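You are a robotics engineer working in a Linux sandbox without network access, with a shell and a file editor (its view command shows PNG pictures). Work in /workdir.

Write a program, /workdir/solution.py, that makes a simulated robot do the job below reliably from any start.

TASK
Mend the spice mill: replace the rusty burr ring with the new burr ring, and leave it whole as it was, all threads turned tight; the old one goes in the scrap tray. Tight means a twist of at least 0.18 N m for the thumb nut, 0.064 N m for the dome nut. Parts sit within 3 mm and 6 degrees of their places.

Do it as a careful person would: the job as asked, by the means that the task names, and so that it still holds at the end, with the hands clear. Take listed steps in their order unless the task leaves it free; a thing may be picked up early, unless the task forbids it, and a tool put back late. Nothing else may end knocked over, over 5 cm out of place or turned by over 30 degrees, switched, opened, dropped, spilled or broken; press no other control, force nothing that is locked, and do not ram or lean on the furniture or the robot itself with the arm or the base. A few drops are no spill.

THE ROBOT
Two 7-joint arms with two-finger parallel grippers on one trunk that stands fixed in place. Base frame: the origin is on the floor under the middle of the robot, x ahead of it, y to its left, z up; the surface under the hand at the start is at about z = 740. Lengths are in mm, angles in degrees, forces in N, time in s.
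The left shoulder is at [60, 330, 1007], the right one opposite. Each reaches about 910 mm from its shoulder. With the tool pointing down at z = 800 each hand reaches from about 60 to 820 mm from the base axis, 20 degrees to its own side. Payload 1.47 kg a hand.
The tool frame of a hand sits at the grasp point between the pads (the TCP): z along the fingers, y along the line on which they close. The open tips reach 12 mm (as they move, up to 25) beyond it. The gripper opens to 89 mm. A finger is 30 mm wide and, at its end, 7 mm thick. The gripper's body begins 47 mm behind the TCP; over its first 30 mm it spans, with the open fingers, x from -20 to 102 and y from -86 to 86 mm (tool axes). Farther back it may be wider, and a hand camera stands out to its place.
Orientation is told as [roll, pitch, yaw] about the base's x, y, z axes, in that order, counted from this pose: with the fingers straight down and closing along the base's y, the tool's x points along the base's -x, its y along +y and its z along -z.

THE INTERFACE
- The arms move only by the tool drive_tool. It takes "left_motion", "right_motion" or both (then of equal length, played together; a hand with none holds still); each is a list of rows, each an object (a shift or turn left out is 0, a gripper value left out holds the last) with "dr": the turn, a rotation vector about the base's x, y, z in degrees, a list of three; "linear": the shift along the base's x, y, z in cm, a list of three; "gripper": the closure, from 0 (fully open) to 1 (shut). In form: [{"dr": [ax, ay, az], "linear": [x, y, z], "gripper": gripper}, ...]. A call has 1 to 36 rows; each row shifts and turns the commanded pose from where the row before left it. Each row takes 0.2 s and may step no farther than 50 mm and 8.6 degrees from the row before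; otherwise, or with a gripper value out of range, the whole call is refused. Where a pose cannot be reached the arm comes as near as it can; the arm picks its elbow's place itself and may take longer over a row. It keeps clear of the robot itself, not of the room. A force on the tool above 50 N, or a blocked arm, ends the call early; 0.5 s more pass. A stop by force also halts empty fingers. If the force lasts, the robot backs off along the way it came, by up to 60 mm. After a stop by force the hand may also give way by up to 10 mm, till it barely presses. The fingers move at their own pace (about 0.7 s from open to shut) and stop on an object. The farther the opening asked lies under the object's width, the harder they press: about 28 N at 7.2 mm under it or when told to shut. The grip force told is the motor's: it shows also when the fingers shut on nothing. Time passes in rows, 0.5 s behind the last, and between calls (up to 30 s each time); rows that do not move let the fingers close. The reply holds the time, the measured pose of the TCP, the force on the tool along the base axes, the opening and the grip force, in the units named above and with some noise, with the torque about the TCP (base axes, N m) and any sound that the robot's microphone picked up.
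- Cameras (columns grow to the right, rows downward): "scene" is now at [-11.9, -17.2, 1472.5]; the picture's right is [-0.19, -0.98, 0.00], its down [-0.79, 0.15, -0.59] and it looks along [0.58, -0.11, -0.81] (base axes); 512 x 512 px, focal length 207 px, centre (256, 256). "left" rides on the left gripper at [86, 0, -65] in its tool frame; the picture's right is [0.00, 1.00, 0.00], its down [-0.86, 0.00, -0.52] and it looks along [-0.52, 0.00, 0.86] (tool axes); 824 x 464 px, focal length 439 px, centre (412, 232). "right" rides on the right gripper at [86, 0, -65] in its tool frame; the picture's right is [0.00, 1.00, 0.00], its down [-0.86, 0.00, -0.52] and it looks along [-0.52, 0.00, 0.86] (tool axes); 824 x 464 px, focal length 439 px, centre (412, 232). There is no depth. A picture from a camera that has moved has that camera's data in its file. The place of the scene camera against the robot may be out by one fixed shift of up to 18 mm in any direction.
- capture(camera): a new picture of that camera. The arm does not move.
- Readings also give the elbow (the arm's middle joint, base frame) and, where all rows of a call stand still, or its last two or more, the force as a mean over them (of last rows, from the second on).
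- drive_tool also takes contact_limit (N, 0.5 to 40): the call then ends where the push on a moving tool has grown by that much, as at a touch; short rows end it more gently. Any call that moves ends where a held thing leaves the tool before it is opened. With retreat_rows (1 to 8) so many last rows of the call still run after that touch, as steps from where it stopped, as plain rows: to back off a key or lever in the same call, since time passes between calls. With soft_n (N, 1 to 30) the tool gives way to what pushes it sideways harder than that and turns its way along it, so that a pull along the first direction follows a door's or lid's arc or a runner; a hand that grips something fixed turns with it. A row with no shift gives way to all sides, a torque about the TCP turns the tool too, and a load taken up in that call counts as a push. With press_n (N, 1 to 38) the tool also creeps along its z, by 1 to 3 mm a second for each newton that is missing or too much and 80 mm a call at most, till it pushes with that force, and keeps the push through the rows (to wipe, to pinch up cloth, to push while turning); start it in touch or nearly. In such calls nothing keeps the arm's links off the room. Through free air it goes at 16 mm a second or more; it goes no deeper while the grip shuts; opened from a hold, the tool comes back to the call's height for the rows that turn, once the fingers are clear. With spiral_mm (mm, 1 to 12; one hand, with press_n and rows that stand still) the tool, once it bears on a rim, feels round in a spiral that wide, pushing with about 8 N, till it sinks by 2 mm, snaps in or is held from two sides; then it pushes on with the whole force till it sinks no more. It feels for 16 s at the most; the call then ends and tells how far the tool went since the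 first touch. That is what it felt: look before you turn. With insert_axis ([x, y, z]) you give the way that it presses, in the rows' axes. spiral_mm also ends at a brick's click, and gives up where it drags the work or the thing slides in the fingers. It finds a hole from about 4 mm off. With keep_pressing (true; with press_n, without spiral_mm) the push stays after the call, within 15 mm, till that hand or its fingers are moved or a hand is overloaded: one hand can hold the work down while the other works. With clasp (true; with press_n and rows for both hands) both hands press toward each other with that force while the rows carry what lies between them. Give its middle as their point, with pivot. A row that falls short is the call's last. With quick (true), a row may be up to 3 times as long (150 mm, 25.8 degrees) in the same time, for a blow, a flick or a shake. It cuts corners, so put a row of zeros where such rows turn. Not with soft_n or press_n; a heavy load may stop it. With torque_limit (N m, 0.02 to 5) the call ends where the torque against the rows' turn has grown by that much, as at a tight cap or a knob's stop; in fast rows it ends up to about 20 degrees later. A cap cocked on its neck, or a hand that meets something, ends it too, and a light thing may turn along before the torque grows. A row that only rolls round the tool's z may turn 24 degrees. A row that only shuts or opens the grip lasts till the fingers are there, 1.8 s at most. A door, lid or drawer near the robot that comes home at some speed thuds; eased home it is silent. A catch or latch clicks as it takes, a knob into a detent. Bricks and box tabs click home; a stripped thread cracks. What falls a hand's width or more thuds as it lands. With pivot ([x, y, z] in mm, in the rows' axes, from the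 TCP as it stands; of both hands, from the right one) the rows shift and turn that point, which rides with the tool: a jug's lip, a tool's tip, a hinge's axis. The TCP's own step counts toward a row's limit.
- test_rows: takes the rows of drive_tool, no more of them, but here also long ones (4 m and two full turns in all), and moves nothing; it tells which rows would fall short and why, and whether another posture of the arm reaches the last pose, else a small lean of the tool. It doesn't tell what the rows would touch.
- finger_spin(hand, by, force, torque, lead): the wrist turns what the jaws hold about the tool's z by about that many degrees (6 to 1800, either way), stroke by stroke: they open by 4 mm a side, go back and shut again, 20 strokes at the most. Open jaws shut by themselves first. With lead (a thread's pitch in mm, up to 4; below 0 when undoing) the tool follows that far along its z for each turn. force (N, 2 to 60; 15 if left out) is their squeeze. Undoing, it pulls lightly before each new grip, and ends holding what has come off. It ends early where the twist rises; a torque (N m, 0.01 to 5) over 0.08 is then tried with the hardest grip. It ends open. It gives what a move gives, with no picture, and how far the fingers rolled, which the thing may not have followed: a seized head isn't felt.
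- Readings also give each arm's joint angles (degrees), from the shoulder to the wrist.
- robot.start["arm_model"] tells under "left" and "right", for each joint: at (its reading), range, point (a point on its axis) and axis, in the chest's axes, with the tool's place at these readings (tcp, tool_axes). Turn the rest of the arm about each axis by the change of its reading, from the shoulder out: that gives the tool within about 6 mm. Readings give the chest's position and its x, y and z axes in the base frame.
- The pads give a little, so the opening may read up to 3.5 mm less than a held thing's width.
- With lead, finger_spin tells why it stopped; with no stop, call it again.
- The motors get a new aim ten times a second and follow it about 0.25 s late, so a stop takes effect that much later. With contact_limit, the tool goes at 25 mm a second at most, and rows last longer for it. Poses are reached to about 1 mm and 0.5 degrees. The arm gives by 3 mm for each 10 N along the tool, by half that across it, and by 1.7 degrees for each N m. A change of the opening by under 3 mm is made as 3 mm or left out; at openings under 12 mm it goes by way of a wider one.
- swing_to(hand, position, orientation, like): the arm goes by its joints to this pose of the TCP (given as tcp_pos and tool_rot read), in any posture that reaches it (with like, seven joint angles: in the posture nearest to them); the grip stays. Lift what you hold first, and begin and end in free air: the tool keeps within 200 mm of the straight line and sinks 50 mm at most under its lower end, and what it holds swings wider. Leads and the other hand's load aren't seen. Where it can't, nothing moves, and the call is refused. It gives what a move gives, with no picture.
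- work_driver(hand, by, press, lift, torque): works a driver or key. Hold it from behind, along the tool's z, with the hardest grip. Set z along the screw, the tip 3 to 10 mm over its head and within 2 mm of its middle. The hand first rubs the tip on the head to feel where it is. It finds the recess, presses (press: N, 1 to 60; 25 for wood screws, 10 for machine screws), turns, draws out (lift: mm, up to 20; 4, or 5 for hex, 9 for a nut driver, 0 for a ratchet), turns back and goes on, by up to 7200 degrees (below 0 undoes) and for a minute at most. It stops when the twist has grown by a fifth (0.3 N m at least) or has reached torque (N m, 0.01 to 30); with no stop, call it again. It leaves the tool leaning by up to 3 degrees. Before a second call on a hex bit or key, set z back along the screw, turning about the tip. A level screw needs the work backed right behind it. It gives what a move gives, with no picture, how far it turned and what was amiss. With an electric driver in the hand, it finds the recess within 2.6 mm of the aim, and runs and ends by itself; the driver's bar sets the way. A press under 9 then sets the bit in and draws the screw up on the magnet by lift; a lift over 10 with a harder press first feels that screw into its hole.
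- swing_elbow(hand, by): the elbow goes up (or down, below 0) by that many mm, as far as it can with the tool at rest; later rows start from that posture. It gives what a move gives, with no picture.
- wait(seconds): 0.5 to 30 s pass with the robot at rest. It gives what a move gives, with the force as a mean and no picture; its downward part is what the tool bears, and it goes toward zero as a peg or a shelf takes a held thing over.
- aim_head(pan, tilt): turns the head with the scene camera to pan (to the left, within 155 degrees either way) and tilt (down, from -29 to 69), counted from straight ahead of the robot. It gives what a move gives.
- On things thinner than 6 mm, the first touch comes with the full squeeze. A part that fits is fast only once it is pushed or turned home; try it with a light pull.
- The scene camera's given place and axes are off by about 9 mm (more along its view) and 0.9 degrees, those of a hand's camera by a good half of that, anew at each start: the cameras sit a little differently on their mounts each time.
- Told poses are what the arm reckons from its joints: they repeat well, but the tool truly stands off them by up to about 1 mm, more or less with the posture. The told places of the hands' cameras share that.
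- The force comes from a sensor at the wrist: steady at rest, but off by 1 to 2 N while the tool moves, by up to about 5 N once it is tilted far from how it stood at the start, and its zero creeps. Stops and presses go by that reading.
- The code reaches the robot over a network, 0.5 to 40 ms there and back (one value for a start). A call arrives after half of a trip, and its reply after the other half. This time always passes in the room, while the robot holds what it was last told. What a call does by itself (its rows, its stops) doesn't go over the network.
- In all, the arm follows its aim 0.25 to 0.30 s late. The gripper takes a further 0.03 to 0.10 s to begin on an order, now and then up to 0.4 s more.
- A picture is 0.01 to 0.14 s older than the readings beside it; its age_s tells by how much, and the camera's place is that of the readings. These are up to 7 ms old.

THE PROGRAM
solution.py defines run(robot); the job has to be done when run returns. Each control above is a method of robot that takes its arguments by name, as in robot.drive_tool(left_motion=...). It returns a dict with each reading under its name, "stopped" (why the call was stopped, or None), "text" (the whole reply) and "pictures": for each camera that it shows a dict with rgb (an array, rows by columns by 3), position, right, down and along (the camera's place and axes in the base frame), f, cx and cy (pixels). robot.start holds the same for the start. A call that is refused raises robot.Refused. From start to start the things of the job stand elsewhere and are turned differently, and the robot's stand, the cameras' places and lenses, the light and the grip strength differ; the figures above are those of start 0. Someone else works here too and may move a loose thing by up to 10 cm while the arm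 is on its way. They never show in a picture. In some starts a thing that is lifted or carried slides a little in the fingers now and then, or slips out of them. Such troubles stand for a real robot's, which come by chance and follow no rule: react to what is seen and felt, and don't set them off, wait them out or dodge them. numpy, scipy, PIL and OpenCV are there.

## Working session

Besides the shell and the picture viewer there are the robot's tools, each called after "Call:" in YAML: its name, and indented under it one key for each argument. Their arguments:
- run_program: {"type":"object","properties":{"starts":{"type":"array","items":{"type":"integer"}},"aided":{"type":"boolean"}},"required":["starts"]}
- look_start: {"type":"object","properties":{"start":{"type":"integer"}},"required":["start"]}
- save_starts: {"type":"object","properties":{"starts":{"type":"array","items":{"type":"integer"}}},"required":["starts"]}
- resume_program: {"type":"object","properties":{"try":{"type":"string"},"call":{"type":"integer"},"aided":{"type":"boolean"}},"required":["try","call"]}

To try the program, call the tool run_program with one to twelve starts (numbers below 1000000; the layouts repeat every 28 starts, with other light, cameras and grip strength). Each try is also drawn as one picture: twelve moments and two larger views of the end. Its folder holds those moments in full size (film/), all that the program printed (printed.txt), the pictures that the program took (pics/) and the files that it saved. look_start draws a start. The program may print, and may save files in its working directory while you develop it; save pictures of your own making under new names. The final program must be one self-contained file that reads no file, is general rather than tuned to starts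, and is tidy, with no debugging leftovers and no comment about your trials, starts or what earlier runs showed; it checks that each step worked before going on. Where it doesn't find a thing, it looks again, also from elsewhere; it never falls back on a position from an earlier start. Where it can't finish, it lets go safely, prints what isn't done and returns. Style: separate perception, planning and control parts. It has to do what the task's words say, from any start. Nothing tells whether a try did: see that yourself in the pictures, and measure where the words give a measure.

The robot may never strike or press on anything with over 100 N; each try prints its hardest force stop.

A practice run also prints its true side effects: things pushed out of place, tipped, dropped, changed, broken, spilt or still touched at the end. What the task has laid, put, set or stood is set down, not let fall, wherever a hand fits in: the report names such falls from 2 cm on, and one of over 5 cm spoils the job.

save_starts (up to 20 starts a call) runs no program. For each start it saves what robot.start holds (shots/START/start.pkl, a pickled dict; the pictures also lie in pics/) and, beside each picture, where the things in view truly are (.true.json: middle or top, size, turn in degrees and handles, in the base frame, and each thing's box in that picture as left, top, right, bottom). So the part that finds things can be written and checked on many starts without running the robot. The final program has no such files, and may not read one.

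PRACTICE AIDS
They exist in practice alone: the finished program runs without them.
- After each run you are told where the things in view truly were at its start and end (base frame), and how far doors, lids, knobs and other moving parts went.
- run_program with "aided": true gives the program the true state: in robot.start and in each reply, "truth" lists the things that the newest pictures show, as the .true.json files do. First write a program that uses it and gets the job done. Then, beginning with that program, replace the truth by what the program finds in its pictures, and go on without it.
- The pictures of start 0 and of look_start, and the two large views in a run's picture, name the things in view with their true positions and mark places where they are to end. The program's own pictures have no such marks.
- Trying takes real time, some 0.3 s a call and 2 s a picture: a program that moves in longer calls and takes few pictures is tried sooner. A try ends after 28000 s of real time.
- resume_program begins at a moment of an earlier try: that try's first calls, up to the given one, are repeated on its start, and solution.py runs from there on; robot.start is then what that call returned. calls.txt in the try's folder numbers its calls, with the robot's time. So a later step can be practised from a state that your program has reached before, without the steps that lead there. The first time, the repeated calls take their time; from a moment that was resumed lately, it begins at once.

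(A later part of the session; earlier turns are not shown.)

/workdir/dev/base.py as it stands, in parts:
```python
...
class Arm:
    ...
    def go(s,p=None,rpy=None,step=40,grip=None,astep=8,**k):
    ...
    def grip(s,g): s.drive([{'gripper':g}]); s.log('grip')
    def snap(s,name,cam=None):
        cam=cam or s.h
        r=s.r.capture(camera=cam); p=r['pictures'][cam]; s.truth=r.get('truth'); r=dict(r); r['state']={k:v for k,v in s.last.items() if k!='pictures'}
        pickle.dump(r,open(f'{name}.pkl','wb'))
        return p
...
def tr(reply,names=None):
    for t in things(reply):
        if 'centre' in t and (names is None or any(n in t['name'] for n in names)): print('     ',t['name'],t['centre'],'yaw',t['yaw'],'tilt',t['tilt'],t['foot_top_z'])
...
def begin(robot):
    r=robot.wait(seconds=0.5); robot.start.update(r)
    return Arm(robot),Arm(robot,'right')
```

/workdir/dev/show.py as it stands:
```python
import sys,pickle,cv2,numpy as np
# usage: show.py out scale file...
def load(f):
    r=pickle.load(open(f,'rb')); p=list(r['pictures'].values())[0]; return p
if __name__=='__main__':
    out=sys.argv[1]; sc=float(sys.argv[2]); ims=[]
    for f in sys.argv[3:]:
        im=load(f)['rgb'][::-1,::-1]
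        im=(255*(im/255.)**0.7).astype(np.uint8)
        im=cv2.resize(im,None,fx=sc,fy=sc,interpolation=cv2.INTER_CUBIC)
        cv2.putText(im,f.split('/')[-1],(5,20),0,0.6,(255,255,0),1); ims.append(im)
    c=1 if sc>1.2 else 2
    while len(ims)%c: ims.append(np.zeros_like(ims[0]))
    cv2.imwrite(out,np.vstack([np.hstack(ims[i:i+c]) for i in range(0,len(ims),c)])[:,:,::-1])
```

```bash
cd /workdir; d=$(ls -d runs/*|tail -1); grep -vE "^grip" $d/printed.txt | cut -c1-170 ; python3 dev/show.py dev/v.png 1 $d/{n0,u0,v0,n1,u1,v1}.pkl; tail -1 $d/calls.txt
```

```text
go t 119.1 p [ 304.6  -90.2 1000.5] r [  0.3 -69.9  -0.2] F [-0.3  0.2 -0.6] T [ 0.    0.05 -0.05] gap 23.7 17.4 j7 -56.0 None
go t 122.7 p [607.1  22.  981.3] r [   0.3    0.1 -175.2] F [-0.1 -0.6 -0.4] T [ 0.08 -0.01  0.  ] gap 36.0 0.0 j7 33.2 None
go t 124.6 p [606.6  22.4 875.1] r [   0.3    0.1 -175.1] F [-0.2 -0.5 -0.3] T [ 0.08 -0.02 -0.01] gap 35.5 0.0 j7 33.2 None
go t 127.4 p [608.   21.5 855.3] r [   0.3    0.1 -175.1] F [-0.1 -0.5 -0.3] T [ 0.08 -0.01  0.  ] gap 35.5 0.1 j7 33.1 None
turn 1.5 t 129.7 p [607.9  22.4 855.4] r [   0.1    0.  -173.9] F [-0.5  2.3 -0.2] T [ 0.02 -0.04 -0.11] gap 25.9 28.0 j7 34.3 None
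turn 1.5 t 130.4 p [607.9  22.5 855.4] r [   0.1    0.  -172.5] F [-0.5  2.4 -0.2] T [-0.03 -0.02 -0.06] gap 25.9 27.5 j7 35.6 None
turn 1.5 t 131.2 p [607.9  22.5 855.4] r [   0.     0.  -170.8] F [-0.1  2.7 -0.4] T [-0.01  0.01 -0.08] gap 25.9 27.6 j7 37.2 None
turn 1.5 t 131.9 p [608.   22.5 855.4] r [   0.1   -0.1 -169.2] F [ 0.2  2.3 -0.3] T [ 0.31 -0.03 -0.05] gap 25.9 27.5 j7 38.5 None
turn 1.5 t 132.7 p [608.   22.5 855.4] r [   0.1   -0.1 -167.5] F [-0.2  2.7  0. ] T [ 0.08 -0.01 -0.04] gap 25.9 27.3 j7 40.1 None
turn 1.5 t 133.4 p [607.8  22.5 855.4] r [   0.2    0.3 -166.2] F [ 0.4  2.5 -0.1] T [ 0.09  0.01 -0.04] gap 25.9 27.6 j7 41.4 None
turn 1.5 t 134.2 p [607.8  22.5 855.4] r [   0.2    0.3 -164.5] F [-0.1  3.  -0.1] T [-0.01 -0.03 -0.03] gap 25.9 27.8 j7 43.0 None
turn 1.5 t 134.9 p [607.8  22.5 855.4] r [   0.2    0.3 -163. ] F [0.  2.6 0. ] T [ 0.04 -0.03 -0.03] gap 25.9 27.9 j7 44.4 None
turn 68 t 136.3 p [607.1  22.7 855.4] r [  0.2   0.3 -95. ] F [0.1 2.5 0.3] T [ 0.06 -0.03 -0.03] gap 25.9 27.8 j7 107.0 None
turn -80 t 138.6 p [607.6  22.4 855.5] r [   0.3    0.2 -175.2] F [-0.1 -0.6 -0.5] T [ 0.09 -0.01 -0.01] gap 33.9 0.1 j7 32.7 None
2 [([607.0, 22.0, 834.0], 133.0, 0), ([503.0, -82.0, 833.0], -180.0, 0)]
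 t 149.6 p [607.7  21.4 856.7] r [   0.2    0.2 -175.1] F [ 0.   0.1 -0.3] T [-0.02  0.   -0.01] gap 33.9 0.1 j7 32.3 None
5 [([607.0, 22.0, 834.0], 8.0, 0), ([503.0, -82.0, 833.0], -180.0, 0)]
 t 160.3 p [607.8  21.8 856.9] r [   0.1    0.3 -175.3] F [ 0.  -0.1 -0.1] T [ 0.01 -0.01 -0.01] gap 34.4 0.1 j7 32.6 None
8 [([607.0, 22.0, 835.0], -116.0, 0), ([503.0, -82.0, 833.0], -180.0, 0)]
 t 171.4 p [607.6  21.2 857.4] r [   0.3    0.1 -175.3] F [ 0.3 -0.2 -0.2] T [0.02 0.05 0.  ] gap 33.6 0.0 j7 32.9 None
11 [([607.0, 22.0, 836.0], 122.0, 0), ([503.0, -82.0, 833.0], -180.0, 0)]
 t 182.2 p [607.5  21.  857.9] r [   0.6    0.1 -175.3] F [ 0.  -0.7 -0.1] T [0.09 0.02 0.  ] gap 33.6 0.1 j7 32.3 None
pull t 184.6 p [608.   22.5 857.7] r [   0.3    0.1 -175.1] F [ 0.2  1.1 -0.4] T [0.06 0.01 0.01] gap 24.3 20.5 j7 32.4 stopped in row 5 (left hand): the force on the too
go t 186.3 p [606.4  21.8 857.3] r [   0.3    0.1 -175.1] F [ 0.1 -0.4 -0.1] T [0.05 0.03 0.  ] gap 33.6 0.1 j7 32.5 None
14 [([607.0, 22.0, 836.0], -2.0, 0), ([503.0, -82.0, 833.0], -180.0, 0)]
 t 197.2 p [607.1  21.7 859. ] r [   0.1    0.2 -175.1] F [ 0.1 -0.6 -0.1] T [ 0.07  0.01 -0.01] gap 33.9 0.1 j7 33.0 None
pull t 200.0 p [607.5  22.4 858.4] r [   0.2    0.1 -175. ] F [-0.1 -0.6 -0.3] T [0.11 0.   0.  ] gap 25.6 27.1 j7 33.0 stopped in row 4 (left hand): the force on the too
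go t 201.7 p [606.1  21.6 858.6] r [   0.2    0.1 -175. ] F [ 0.3 -0.4 -0.3] T [ 0.04  0.05 -0.01] gap 33.6 0.1 j7 33.1 None
17 [([607.0, 22.0, 837.0], -127.0, 0), ([503.0, -82.0, 833.0], -180.0, 0)]
 t 212.7 p [606.5  22.1 858.7] r [   0.5    0.1 -175.4] F [ 0.2 -0.7 -0.3] T [ 0.09  0.03 -0.01] gap 34.4 0.1 j7 32.8 None
pull t 215.8 p [606.3  22.5 859.1] r [   0.4    0.  -175.3] F [0.2 1.2 0.1] T [ 0.05  0.01 -0.01] gap 25.9 27.4 j7 32.9 stopped in row 5 (left hand): the force on the too
go t 217.5 p [607.3  22.3 859.2] r [   0.4    0.  -175.3] F [ 0.1 -0.4  0. ] T [0.04 0.01 0.  ] gap 33.9 0.0 j7 32.9 None
20 [([607.0, 22.0, 838.0], 109.0, 0), ([503.0, -82.0, 833.0], -180.0, 0)]
 t 228.5 p [606.9  22.5 860.3] r [   0.3    0.2 -175.3] F [ 0.4 -0.6 -0.3] T [0.08 0.05 0.  ] gap 33.3 0.0 j7 33.0 None
pull t 231.4 p [607.   22.3 860. ] r [   0.3    0.2 -175.3] F [-0.3 -0.4  0. ] T [ 0.06  0.01 -0.02] gap 25.3 27.5 j7 33.0 stopped in row 4 (left hand): the force on the 
go t 233.1 p [607.   22.3 859.9] r [   0.3    0.2 -175.3] F [-0.1 -0.6  0. ] T [ 0.08 -0.02  0.  ] gap 33.9 0.1 j7 33.0 None
23 [([607.0, 22.0, 838.0], -12.0, 0), ([503.0, -82.0, 833.0], -180.0, 0)]
 t 243.7 p [606.7  21.8 861. ] r [   0.4    0.  -175.3] F [ 0.1 -0.4 -0.3] T [0.06 0.03 0.  ] gap 33.6 0.0 j7 32.9 None
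pull t 246.2 p [606.7  22.5 861.1] r [   0.2    0.  -175.1] F [-0.5 -0.3 -0.3] T [0.07 0.04 0.01] gap 24.3 20.7 j7 33.1 stopped in row 5 (left hand): the force on the too
go t 247.9 p [607.8  22.3 861.3] r [   0.2    0.  -175.1] F [ 0.1 -0.5 -0.5] T [0.06 0.02 0.  ] gap 33.6 0.0 j7 33.1 None
26 [([607.0, 22.0, 839.0], -138.0, 0), ([503.0, -82.0, 833.0], -180.0, 0)]
 t 258.5 p [607.   20.6 861.6] r [   0.4    0.1 -175.3] F [-0.4 -1.1 -0.2] T [ 0.11 -0.05  0.  ] gap 33.9 0.1 j7 33.1 None
pull t 262.2 p [607.7  22.2 869.2] r [   0.4    0.1 -175.2] F [ 0.5  0.7 -1. ] T [ 0.07  0.02 -0.01] gap 25.6 27.1 j7 33.0 None
go t 264.2 p [606.8  21.5 901. ] r [   0.5    0.1 -175.2] F [-0.1 -0.5 -0.6] T [ 0.06 -0.02  0.  ] gap 25.6 27.7 j7 33.2 None
go t 265.5 p [606.7  22.3 999.1] r [   0.5    0.1 -175.2] F [-0.2 -0.7 -0.4] T [ 0.09 -0.02  0.  ] gap 25.6 27.5 j7 33.4 None
go t 268.2 p [ 525.5   95.2 1000.8] r [ -0.1  -0.2 -90.1] F [-0.1 -0.4 -0.9] T [ 0.04 -0.01 -0.01] gap 25.6 27.5 j7 115.0 None
go t 270.0 p [525.2  95.4 789.6] r [ -0.4  -0.1 -89.7] F [-0.2 -0.7 -0.3] T [ 0.08 -0.02  0.  ] gap 25.6 26.6 j7 112.0 None
go t 273.1 p [525.1  94.8 769.9] r [ -0.4  -0.1 -89.7] F [-0.2 -0.5  0. ] T [ 0.06 -0.03  0.  ] gap 25.6 27.1 j7 111.6 stopped in row 13 (left hand): the force on the too
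go t 274.8 p [525.   95.1 800. ] r [ -0.4  -0.1 -89.7] F [-0.4 -0.1 -0.2] T [ 0.01 -0.05  0.  ] gap 39.7 0.0 j7 112.3 None
go t 276.6 p [ 524.2   95.8 1000.4] r [ -0.4   0.  -89.7] F [-0.2 -0.3 -0.2] T [ 0.03 -0.03 -0.02] gap 39.7 0.0 j7 115.5 None
go t 283.9 p [504.6 -81.8 979.7] r [ 0.1 -0.1  4.9] F [-0.3 -0.4 -0.1] T [ 0.07 -0.04  0.  ] gap 35.5 0.1 j7 -126.1 None
go t 285.1 p [503.4 -81.5 874.4] r [0.2 0.  4.9] F [ 0.  -0.4  0.2] T [0.05 0.01 0.01] gap 35.5 0.1 j7 -124.3 None
go t 287.0 p [502.2 -82.4 857.1] r [0.2 0.  5. ] F [ 0.5 -0.4 -0.3] T [0.04 0.04 0.01] gap 35.5 0.1 j7 -123.7 None
turn 1.5 t 289.3 p [502.1 -82.  857.3] r [0.4 0.1 6.2] F [-0.4  2.3  0.9] T [ 0.12 -0.02 -0.09] gap 25.9 27.7 j7 -122.6 None
turn 1.5 t 290.0 p [502.1 -82.1 857.3] r [0.4 0.1 7.7] F [-0.3  3.4  1.3] T [-0.08 -0.03 -0.04] gap 25.9 27.3 j7 -121.2 None
turn 1.5 t 290.8 p [502.  -82.1 857.3] r [ 0.4 -0.3  9.2] F [-0.3  4.   1.6] T [ 0.09  0.09 -0.01] gap 25.9 27.6 j7 -119.4 None
turn 1.5 t 291.6 p [502.  -82.1 857.3] r [ 0.3 -0.3 10.8] F [0.8 2.3 0.3] T [ 0.23 -0.02 -0.06] gap 25.9 27.5 j7 -118.1 None
turn 1.5 t 292.3 p [502.  -82.2 857.3] r [ 0.3 -0.3 12.4] F [0.  3.2 0.6] T [ 0.   -0.01 -0.03] gap 25.9 27.3 j7 -116.5 None
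turn 1.5 t 293.1 p [502.  -82.2 857.3] r [ 0.3 -0.3 14.1] F [-0.3  3.1  0.4] T [-0.02  0.01 -0.03] gap 25.9 27.5 j7 -115.0 None
turn 1.5 t 293.8 p [502.  -82.2 857.3] r [ 0.3 -0.3 15.3] F [-0.8  2.9  0.7] T [ 0.04 -0.02 -0.02] gap 25.9 27.4 j7 -113.9 None
turn 1.5 t 294.6 p [502.  -82.3 857.3] r [ 0.3 -0.3 16.8] F [-0.6  2.6  0.5] T [ 0.03  0.   -0.02] gap 25.9 27.2 j7 -112.5 None
turn 68 t 295.9 p [503.3 -83.  857.7] r [ 0.3 -0.2 85.1] F [ 2.7 -0.5  1.2] T [ 0.08  0.08 -0.03] gap 25.9 27.4 j7 -49.0 None
turn -80 t 298.2 p [501.8 -82.8 857.3] r [ 0.1 -0.3  4.7] F [ 0.1 -0.6 -0.1] T [ 0.06 -0.01  0.01] gap 33.9 0.0 j7 -123.8 None
2 [([525.0, 94.0, 747.0], -54.0, 0), ([503.0, -82.0, 834.0], 135.0, 0)]
 t 309.3 p [502.5 -82.5 857.4] r [ 0.1 -0.3  4.8] F [ 0.1 -0.4 -0.5] T [0.04 0.01 0.  ] gap 33.9 0.0 j7 -123.8 None
5 [([525.0, 94.0, 747.0], -54.0, 0), ([503.0, -82.0, 834.0], 9.0, 0)]
 t 320.5 p [501.9 -82.2 857.4] r [0.2 0.  4.9] F [-0.1 -0.5 -0.3] T [ 0.08 -0.02  0.  ] gap 33.9 0.1 j7 -123.9 None
8 [([525.0, 94.0, 747.0], -54.0, 0), ([503.0, -82.0, 835.0], -117.0, 0)]
 t 331.4 p [502.1 -83.  858.2] r [0.4 0.1 4.9] F [ 0.2 -0.6 -0.4] T [0.08 0.02 0.  ] gap 33.6 0.1 j7 -124.1 None
11 [([525.0, 94.0, 747.0], -54.0, 0), ([503.0, -82.0, 836.0], 123.0, 0)]
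 t 342.4 p [501.9 -82.6 858.6] r [ 0.1 -0.2  4.7] F [ 0.3 -0.6 -0.4] T [0.09 0.03 0.  ] gap 33.6 0.0 j7 -124.3 None
pull t 344.7 p [502.1 -82.2 859.3] r [ 0.3 -0.2  4.8] F [ 0.2  1.2 -0.4] T [0.12 0.   0.02] gap 24.8 22.1 j7 -124.2 stopped in row 4 (left hand): the force on the tool ch
go t 346.4 p [503.4 -82.1 859.3] r [ 0.3 -0.2  4.8] F [ 0.1 -0.3 -0.5] T [0.04 0.   0.  ] gap 33.9 0.1 j7 -124.2 None
14 [([525.0, 94.0, 747.0], -54.0, 0), ([503.0, -82.0, 836.0], -2.0, 0)]
 t 357.2 p [501.9 -81.9 859.8] r [ 0.2 -0.2  4.7] F [-0.2 -0.1 -0.3] T [ 0.02 -0.01  0.  ] gap 33.9 0.1 j7 -124.3 None
pull t 360.1 p [502.5 -81.9 860. ] r [ 0.2 -0.2  5.1] F [-0.3 -0.2 -0.3] T [0.1  0.03 0.01] gap 25.6 27.0 j7 -123.9 stopped in row 4 (left hand): the force on the tool ch
go t 361.8 p [503.9 -82.  860.2] r [ 0.3 -0.2  5.1] F [ 0.3 -0.3 -0.4] T [0.05 0.05 0.  ] gap 33.6 0.0 j7 -124.0 None
17 [([525.0, 94.0, 747.0], -54.0, 0), ([503.0, -82.0, 837.0], -127.0, 0)]
 t 372.7 p [503.3 -82.  860. ] r [0.4 0.2 4.8] F [ 0.4 -0.3 -0.5] T [0.05 0.06 0.  ] gap 34.4 0.1 j7 -124.3 None
pull t 375.4 p [503.7 -82.  860.1] r [0.3 0.2 4.9] F [-0.3 -0.1 -0.4] T [ 0.08  0.02 -0.01] gap 25.9 28.2 j7 -124.3 stopped in row 4 (left hand): the force on the tool ch
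go t 377.1 p [503.7 -82.  860. ] r [0.3 0.2 4.9] F [-0.1 -0.4 -0.4] T [ 0.07 -0.01  0.  ] gap 33.9 0.1 j7 -124.3 None
20 [([525.0, 94.0, 747.0], -54.0, 0), ([503.0, -82.0, 838.0], 109.0, 0)]
 t 387.8 p [503.2 -81.8 860.4] r [ 0.3 -0.3  4.6] F [ 0.3  0.1 -0.5] T [0.   0.04 0.  ] gap 33.6 0.0 j7 -124.2 None
pull t 390.6 p [503.1 -81.8 860.3] r [ 0.2 -0.2  5. ] F [ 0.  -0.3 -0.4] T [ 0.07  0.06 -0.03] gap 25.3 26.9 j7 -123.8 stopped in row 4 (left hand): the force on the tool
go t 392.3 p [503.1 -81.8 860.2] r [ 0.2 -0.2  5. ] F [ 0.  -0.3 -0.3] T [ 0.04  0.01 -0.01] gap 33.9 0.1 j7 -123.8 None
23 [([525.0, 94.0, 747.0], -54.0, 0), ([503.0, -82.0, 838.0], -11.0, 0)]
 t 403.1 p [502.8 -82.  860.5] r [ 0.1 -0.2  4.9] F [ 0.4 -0.4 -0.3] T [0.05 0.06 0.  ] gap 33.6 0.0 j7 -124.1 None
pull t 405.9 p [502.9 -81.9 860.5] r [ 0.  -0.1  4.9] F [-0.5 -0.2 -0.1] T [0.02 0.02 0.02] gap 24.8 21.8 j7 -124.2 stopped in row 4 (left hand): the force on the tool ch
go t 407.6 p [502.9 -81.9 860.4] r [ 0.  -0.1  4.9] F [ 0.1 -0.6 -0.1] T [0.09 0.01 0.  ] gap 33.9 0.1 j7 -124.2 None
26 [([525.0, 94.0, 747.0], -54.0, 0), ([503.0, -82.0, 839.0], -136.0, 0)]
 t 418.9 p [503.2 -81.7 861. ] r [ 0.3 -0.1  4.8] F [ 0.3 -0.4 -0.2] T [ 0.07  0.05 -0.01] gap 33.9 0.1 j7 -124.0 None
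pull t 422.8 p [503.2 -82.  868.9] r [ 0.2 -0.1  4.8] F [ 0.1 -0.3 -0.5] T [ 0.05  0.   -0.01] gap 25.6 27.3 j7 -124.1 None
go t 424.7 p [502.6 -82.2 899.9] r [ 0.3 -0.1  4.8] F [ 0.3  0.  -0.7] T [0.01 0.05 0.  ] gap 25.6 27.3 j7 -124.6 None
go t 425.9 p [ 502.3  -81.9 1000. ] r [ 0.3 -0.1  4.8] F [ 0.3 -0.2 -0.8] T [0.03 0.04 0.  ] gap 25.6 27.8 j7 -125.9 None
go t 433.2 p [ 574.4   95.2 1000.2] r [ -0.1  -0.1 -89.8] F [ 0.3 -0.5 -0.4] T [ 0.08  0.04 -0.01] gap 25.6 26.5 j7 110.9 None
go t 435.1 p [574.9  95.5 789.8] r [ -0.1  -0.1 -90. ] F [ 0.5 -0.2 -0.8] T [0.03 0.08 0.  ] gap 25.6 27.0 j7 107.3 None
go t 438.4 p [575.4  95.2 768.9] r [ -0.1  -0.1 -90. ] F [ 0.2 -0.4  0.3] T [ 0.06  0.03 -0.01] gap 25.6 26.5 j7 106.8 stopped in row 14 (left hand): the force on the too
go t 440.5 p [574.3  95.  800. ] r [ -0.1  -0.1 -90. ] F [ 0.3 -0.2 -0.1] T [ 0.04  0.05 -0.01] gap 39.7 0.1 j7 107.6 None
go t 442.2 p [ 574.6   95.7 1000. ] r [ -0.1  -0.1 -90. ] F [ 0.3 -0.1 -0.3] T [ 0.02  0.05 -0.01] gap 39.7 0.0 j7 111.0 None
      spice drawer [554.0, -5.0, 771.0] yaw 180.0 tilt 0 [750.0, 793.0]
      hopper [555.0, -30.0, 858.0] yaw 180.0 tilt 0 [822.0, 894.0]
      crank handle [356.0, -83.0, 968.0] yaw -168.0 tilt 25 [928.0, 1009.0]
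      thumb nut [525.0, 94.0, 747.0] yaw -54.0 tilt 0 [740.0, 754.0]
      thumb nut [575.0, 95.0, 747.0] yaw 125.0 tilt 0 [740.0, 754.0]
      dome nut [556.0, -30.0, 917.0] yaw 84.0 tilt 0 [907.0, 927.0]
      spice mill box [555.0, -30.0, 790.0] yaw 180.0 tilt 0 [740.0, 840.0]
      scrap tray [369.0, -139.0, 753.0] yaw 180.0 tilt 0 [740.0, 766.0]
      mill leaflet [575.0, -308.0, 873.0] yaw -180.0 tilt 0 [740.0, 1005.0]
      treat beaker [895.0, -120.0, 782.0] yaw -180.0 tilt 0 [740.0, 824.0]
      treat beaker [895.0, -210.0, 782.0] yaw -180.0 tilt 0 [740.0, 824.0]
241 442.2 s drive_tool
```

View /workdir/dev/v.png

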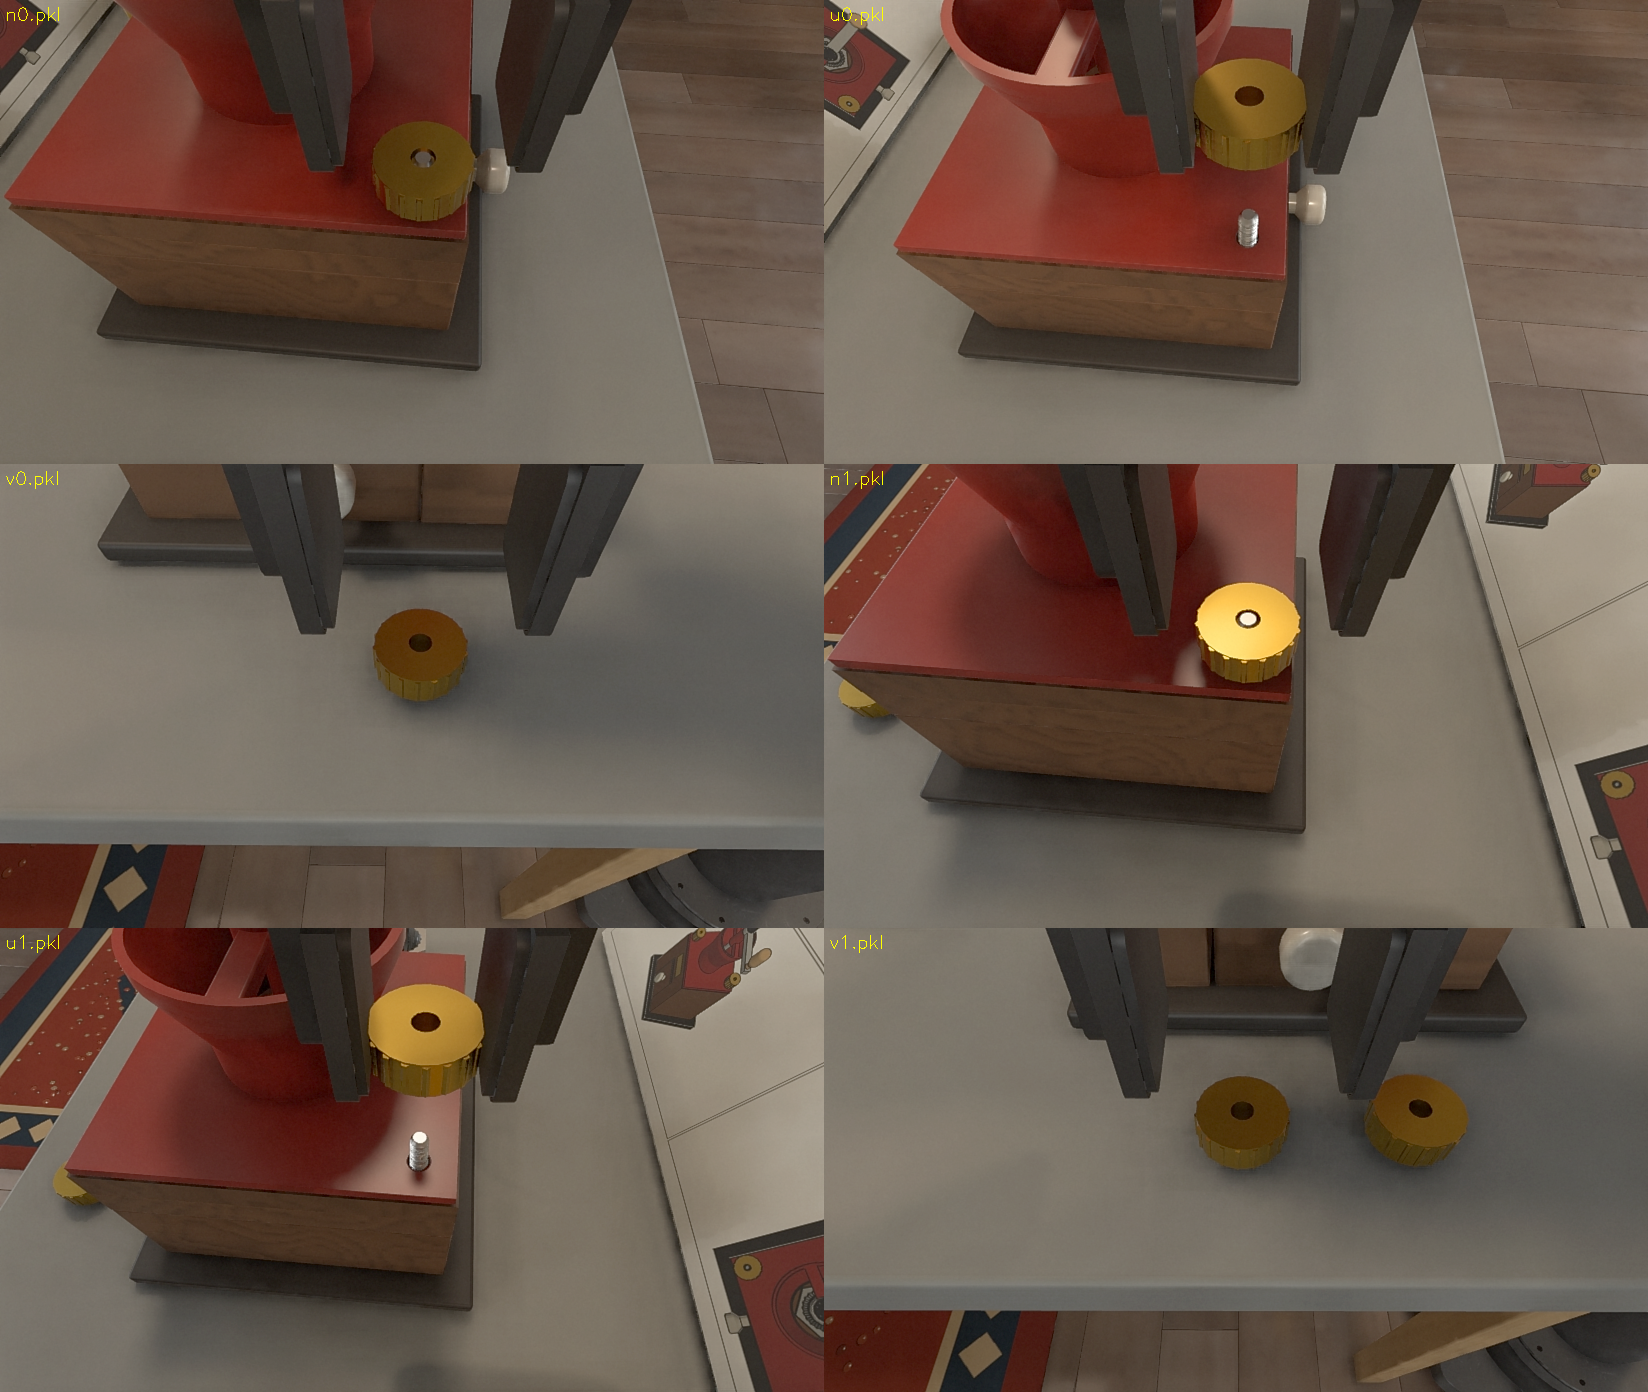

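```bash
cd /workdir; cat > dev/e8.py <<'E'
def run(robot):
    a,b=begin(robot)
    m=np.array([555,-30,0.])
    a.go(m+[0,0,1000],[0,0,180],grip=0.5); a.go(m+[0,0,935],step=10); a.grip(0.8); a.go(m+[0,0,1000],step=10)
    a.go(m+[140,100,1000],[0,0,180]); a.go(m+[140,100,790]); a.go(m+[140,100,755],contact_limit=3,step=2); a.grip(0.55); a.go(m+[140,100,800]); a.snap('dome'); a.go(m+[140,100,1000])
    for y in (270,180,90,0):
        a.go(m+[0,0,960],[0,0,y]); a.snap('h%d'%y)
    a.go(m+[0,0,901],contact_limit=4,step=5); a.grip(0.9); a.snap('g0')
    a.go(m+[0,0,930],contact_limit=10,step=5); a.snap('g1'); tr({'truth':a.truth},['hopper','spindle','rusty'])
    a.go(m+[0,0,1010],contact_limit=10,step=5); a.snap('g2'); tr({'truth':a.truth},['hopper','spindle','rusty'])
    a.go(m+[-185,90,1010]); a.go(m+[-185,90,840]); a.go(m+[-185,90,800],contact_limit=4,step=2); a.grip(0.5); a.go(m+[-185,90,900]);a.snap('g3'); a.go(m+[-185,90,1000])
    for y in (0,90,180,270):
        a.go(m+[0,0,960],[0,0,y],grip=0); a.snap('r%d'%y)
    a.go(m+[0,0,880],[0,0,270]); a.snap('r')
    tr({'truth':a.truth})
E
cat dev/base.py dev/e8.py > solution.py
```

```text
(no output)
```

Call:
resume_program:
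  try: "runs/010_start0"
  call: 241
  aided: true

```text
start 0: the program ran to its end; ended at 506 s after 44 calls; force stops 0; side effects: spice crank is still touched; picture: runs/011_start0/film.png
truly, at the start (base frame, mm): spice drawer middle [555.0, -5.0, 771.0], turned -180.0 degrees; burr spindle middle [555.0, -30.0, 861.0], turned -180.0 degrees; new burr ring middle [728.0, -49.0, 753.0], turned -87.0 degrees; hopper middle [555.0, -30.0, 858.0], turned -180.0 degrees; crank handle middle [513.0, -30.0, 912.0], turned -180.0 degrees; thumb nut middle [607.0, 22.0, 833.0], turned -180.0 degrees; thumb nut middle [503.0, -82.0, 833.0], turned -180.0 degrees; dome nut middle [555.0, -30.0, 911.0], turned -180.0 degrees; rusty burr ring middle [555.0, -30.0, 823.0], turned -180.0 degrees; scrap tray top [369.0, -139.0, 744.0], turned 180.0 degrees; mill leaflet middle [575.0, -308.0, 873.0], turned -180.0 degrees; scrap tray middle [369.0, -139.0, 753.0], turned 180.0 degrees; spice mill box middle [555.0, -30.0, 790.0], turned -180.0 degrees
truly, at the end (base frame, mm): spice drawer middle [554.0, -5.0, 771.0], turned 180.0 degrees; burr spindle middle [556.0, -30.0, 861.0], turned -162.0 degrees; new burr ring middle [728.0, -49.0, 753.0], turned -87.0 degrees; hopper middle [371.0, 60.0, 776.0], turned 180.0 degrees; crank handle middle [356.0, -83.0, 968.0], turned -168.0 degrees; thumb nut middle [525.0, 94.0, 747.0], turned -54.0 degrees; thumb nut middle [575.0, 95.0, 747.0], turned 130.0 degrees; rusty burr ring middle [556.0, -30.0, 823.0], turned 180.0 degrees; scrap tray top [369.0, -139.0, 744.0], turned 180.0 degrees; spice mill box middle [555.0, -30.0, 790.0], turned 180.0 degrees; scrap tray middle [369.0, -139.0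, 753.0], turned 180.0 degrees; mill leaflet middle [575.0, -308.0, 873.0], turned -180.0 degrees; treat beaker middle [895.0, -30.0, 782.0], turned -180.0 degrees; treat beaker middle [895.0, -120.0, 782.0], turned -180.0 degrees; treat beaker middle [895.0, -210.0, 782.0], turned -180.0 degrees
tilt 0 [932.0, 1004.0]
go t 485.9 p [ 369.9   60.6 1009.2] r [0.1 0.1 0. ] F [ 0.6 -0.2 -2.8] T [ 0.04  0.08 -0.01] gap 22.1 28.1 j7 -145.7 None
go t 487.5 p [369.2  58.9 840.5] r [0.1 0.1 0. ] F [ 0.3 -0.5 -3.1] T [0.08 0.06 0.  ] gap 22.1 28.0 j7 -138.3 None
go t 490.8 p [369.7  60.3 818.7] r [0.1 0.2 0. ] F [ 0.1 -0.2 -2.8] T [ 0.03  0.03 -0.01] gap 22.1 27.8 j7 -136.2 stopped in row 14 (left hand): the force on the tool changed by as much as was asked; the commanded pose now lies on the row's line, as far along as the tool got
grip t 491.7 p [369.8  60.3 818.8] r [0.1 0.2 0. ] F [ 0.4 -0.1 -0.1] T [0.01 0.07 0.  ] gap 44.5 0.1 j7 -136.2 None
go t 492.9 p [369.6  60.2 900.4] r [0.1 0.1 0. ] F [ 0.4  0.  -0.5] T [0.01 0.06 0.  ] gap 44.8 0.0 j7 -142.9 None
go t 494.0 p [ 370.6   59.8 1000.1] r [0.1 0.1 0. ] F [ 0.1 -0.1 -0.5] T [ 0.01  0.02 -0.01] gap 44.8 0.1 j7 -145.2 None
go t 495.9 p [554.9 -30.5 958.8] r [ 0.1  0.1 -0.1] F [ 0.  -0.2 -0.5] T [0.04 0.   0.  ] gap 88.3 0.0 j7 -135.5 None
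go t 499.0 p [555.  -29.8 960.5] r [ 0.  0. 90.] F [ 0.3 -0.4 -0.6] T [0.06 0.05 0.  ] gap 88.3 0.1 j7 -49.8 None
go t 502.0 p [555.1 -29.6 960.5] r [  -0.1   -0.2 -179.6] F [ 0.2 -0.2 -0.3] T [0.03 0.04 0.  ] gap 88.3 0.1 j7 36.5 None
go t 504.9 p [555.1 -29.7 961.2] r [ -0.3   0.1 -89.9] F [ 0.4 -0.2 -0.1] T [0.03 0.06 0.  ] gap 88.3 0.0 j7 122.2 None
go t 506.3 p [554.2 -29.9 879.5] r [  0.2   0.1 -90.2] F [ 0.4 -0.1 -0.1] T [0.03 0.05 0.  ] gap 88.3 0.1 j7 121.5 None
      spice drawer [554.0, -5.0, 771.0] yaw 180.0 tilt 0 [750.0, 793.0]
      burr spindle [556.0, -30.0, 861.0] yaw -162.0 tilt 0 [810.0, 912.0]
      new burr ring [728.0, -49.0, 753.0] yaw -87.0 tilt 0 [740.0, 766.0]
      hopper [371.0, 60.0, 776.0] yaw 180.0 tilt 0 [740.0, 812.0]
      crank handle [356.0, -83.0, 968.0] yaw -168.0 tilt 26 [927.0, 1009.0]
      thumb nut [525.0, 94.0, 747.0] yaw -54.0 tilt 0 [740.0, 754.0]
      thumb nut [575.0, 95.0, 747.0] yaw 130.0 tilt 0 [740.0, 754.0]
      dome nut [696.0, 69.0, 750.0] yaw 84.0 tilt 0 [740.0, 760.0]
      rusty burr ring [556.0, -30.0, 823.0] yaw 180.0 tilt 0 [810.0, 836.0]
      spice mill box [555.0, -30.0, 790.0] yaw 180.0 tilt 0 [740.0, 840.0]
      scrap tray [369.0, -139.0, 753.0] yaw 180.0 tilt 0 [740.0, 766.0]
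      mill leaflet [575.0, -308.0, 873.0] yaw -180.0 tilt 0 [740.0, 1005.0]
      treat beaker [895.0, -120.0, 782.0] yaw -180.0 tilt 0 [740.0, 824.0]
      treat beaker [895.0, -210.0, 782.0] yaw -180.0 tilt 0 [740.0, 824.0]
```

```bash
cd /workdir; d=$(ls -d runs/*|tail -1); cat $d/printed.txt | cut -c1-170 | head -40; python3 dev/show.py dev/v.png 1 $d/{h270,h180,g0,g2,g3,r0,r90,r}.pkl; tail -1 $d/calls.txt
```

```text
go t 446.2 p [ 554.8  -29.4 1000.8] r [ -0.1   0.  179.9] F [ 0.6  0.  -0.1] T [0.01 0.09 0.  ] gap 44.8 0.0 j7 35.9 None
go t 448.1 p [555.1 -30.7 934.9] r [  0.    0.  179.9] F [ 0.1 -0.1 -0.1] T [0.03 0.01 0.  ] gap 44.8 0.0 j7 35.9 None
grip t 449.8 p [554.3 -30.5 935. ] r [ -0.1  -0.1 179.8] F [ 0.3 -0.2 -0.1] T [0.05 0.09 0.  ] gap 24.0 16.8 j7 35.9 None
go t 451.8 p [ 555.6  -30.  1000.5] r [ -0.1  -0.1 179.8] F [ 0.3 -0.3 -0.4] T [ 0.04  0.05 -0.01] gap 24.0 16.1 j7 35.9 None
go t 453.5 p [685.9  65.  999.6] r [  0.1   0.1 179.9] F [ 0.3 -0.1  0. ] T [ 0.02  0.04 -0.01] gap 24.0 16.9 j7 22.5 None
go t 455.3 p [696.1  69.8 791.5] r [  0.1   0.2 179.9] F [ 0.3 -0.3  0.6] T [0.05 0.04 0.  ] gap 24.0 16.8 j7 21.2 None
go t 458.7 p [694.6  69.1 767.9] r [  0.1   0.1 179.9] F [ 0.4 -0.6  0.4] T [ 0.1   0.08 -0.01] gap 24.0 16.9 j7 21.3 stopped in row 15 (left hand): the force on the tool
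grip t 459.7 p [693.6  69.1 768.2] r [  0.1   0.1 179.8] F [ 0.3 -0.3 -0.1] T [0.04 0.05 0.  ] gap 40.0 0.1 j7 21.3 None
go t 460.4 p [695.   70.9 798. ] r [  0.   -0.1 179.9] F [ 0.4 -0.2 -1. ] T [0.05 0.06 0.  ] gap 40.0 0.0 j7 21.2 None
go t 462.2 p [694.3  70.  984.6] r [  0.1   0.2 179.9] F [ 0.2 -0.3  0.1] T [ 0.05  0.03 -0.01] gap 40.0 0.2 j7 21.8 None
go t 465.1 p [555.7 -29.3 959.5] r [  0.2   0.1 -89.9] F [0.3 0.1 0. ] T [ 0.01  0.05 -0.01] gap 40.0 0.2 j7 122.3 None
go t 468.1 p [554.2 -31.1 958.9] r [  -0.3    0.1 -179.9] F [0.7 0.1 0.2] T [ 0.    0.11 -0.01] gap 40.0 0.1 j7 36.9 None
go t 471.2 p [555.4 -29.5 961.1] r [ 0.1 -0.3 89.9] F [ 0.3 -0.5 -0.5] T [ 0.07  0.04 -0.01] gap 40.0 0.0 j7 -49.3 None
go t 474.2 p [555.6 -29.5 959.7] r [ 0.1  0.1 -0.2] F [ 0.3 -0.1  0. ] T [0.03 0.04 0.  ] gap 40.0 0.1 j7 -134.7 None
go t 477.1 p [554.4 -30.2 900.6] r [0.1 0.1 0. ] F [ 0.3 -0.4  0.3] T [ 0.06  0.04 -0.01] gap 40.0 0.1 j7 -134.1 None
grip t 478.3 p [554.5 -30.2 900.6] r [0.1 0.1 0. ] F [ 0.6 -0.6  0.2] T [ 0.17  0.04 -0.01] gap 22.1 27.4 j7 -134.1 None
go t 480.0 p [554.5 -29.9 929.7] r [0.1 0.2 0. ] F [ 0.5 -0.2 -3.2] T [ 0.03  0.08 -0.01] gap 22.1 28.0 j7 -134.7 None
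      burr spindle [556.0, -30.0, 861.0] yaw -162.0 tilt 0 [810.0, 912.0]
      hopper [556.0, -30.0, 887.0] yaw 180.0 tilt 0 [851.0, 923.0]
      rusty burr ring [556.0, -30.0, 823.0] yaw 180.0 tilt 0 [810.0, 836.0]
go t 484.0 p [ 554.9  -29.8 1010.6] r [0.1 0.1 0. ] F [ 0.3 -0.4 -2.4] T [0.08 0.04 0.  ] gap 22.1 27.6 j7 -135.9 None
      burr spindle [556.0, -30.0, 861.0] yaw -162.0 tilt 0 [810.0, 912.0]
      hopper [556.0, -30.0, 968.0] yaw 180.0 tilt 0 [932.0, 1004.0]
go t 485.9 p [ 369.9   60.6 1009.2] r [0.1 0.1 0. ] F [ 0.6 -0.2 -2.8] T [ 0.04  0.08 -0.01] gap 22.1 28.1 j7 -145.7 None
go t 487.5 p [369.2  58.9 840.5] r [0.1 0.1 0. ] F [ 0.3 -0.5 -3.1] T [0.08 0.06 0.  ] gap 22.1 28.0 j7 -138.3 None
go t 490.8 p [369.7  60.3 818.7] r [0.1 0.2 0. ] F [ 0.1 -0.2 -2.8] T [ 0.03  0.03 -0.01] gap 22.1 27.8 j7 -136.2 stopped in row 14 (left hand): the force on the tool cha
grip t 491.7 p [369.8  60.3 818.8] r [0.1 0.2 0. ] F [ 0.4 -0.1 -0.1] T [0.01 0.07 0.  ] gap 44.5 0.1 j7 -136.2 None
go t 492.9 p [369.6  60.2 900.4] r [0.1 0.1 0. ] F [ 0.4  0.  -0.5] T [0.01 0.06 0.  ] gap 44.8 0.0 j7 -142.9 None
go t 494.0 p [ 370.6   59.8 1000.1] r [0.1 0.1 0. ] F [ 0.1 -0.1 -0.5] T [ 0.01  0.02 -0.01] gap 44.8 0.1 j7 -145.2 None
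go t 495.9 p [554.9 -30.5 958.8] r [ 0.1  0.1 -0.1] F [ 0.  -0.2 -0.5] T [0.04 0.   0.  ] gap 88.3 0.0 j7 -135.5 None
go t 499.0 p [555.  -29.8 960.5] r [ 0.  0. 90.] F [ 0.3 -0.4 -0.6] T [0.06 0.05 0.  ] gap 88.3 0.1 j7 -49.8 None
go t 502.0 p [555.1 -29.6 960.5] r [  -0.1   -0.2 -179.6] F [ 0.2 -0.2 -0.3] T [0.03 0.04 0.  ] gap 88.3 0.1 j7 36.5 None
go t 504.9 p [555.1 -29.7 961.2] r [ -0.3   0.1 -89.9] F [ 0.4 -0.2 -0.1] T [0.03 0.06 0.  ] gap 88.3 0.0 j7 122.2 None
go t 506.3 p [554.2 -29.9 879.5] r [  0.2   0.1 -90.2] F [ 0.4 -0.1 -0.1] T [0.03 0.05 0.  ] gap 88.3 0.1 j7 121.5 None
      spice drawer [554.0, -5.0, 771.0] yaw 180.0 tilt 0 [750.0, 793.0]
      burr spindle [556.0, -30.0, 861.0] yaw -162.0 tilt 0 [810.0, 912.0]
      new burr ring [728.0, -49.0, 753.0] yaw -87.0 tilt 0 [740.0, 766.0]
      hopper [371.0, 60.0, 776.0] yaw 180.0 tilt 0 [740.0, 812.0]
      crank handle [356.0, -83.0, 968.0] yaw -168.0 tilt 26 [927.0, 1009.0]
      thumb nut [525.0, 94.0, 747.0] yaw -54.0 tilt 0 [740.0, 754.0]
285 506.3 s capture
```

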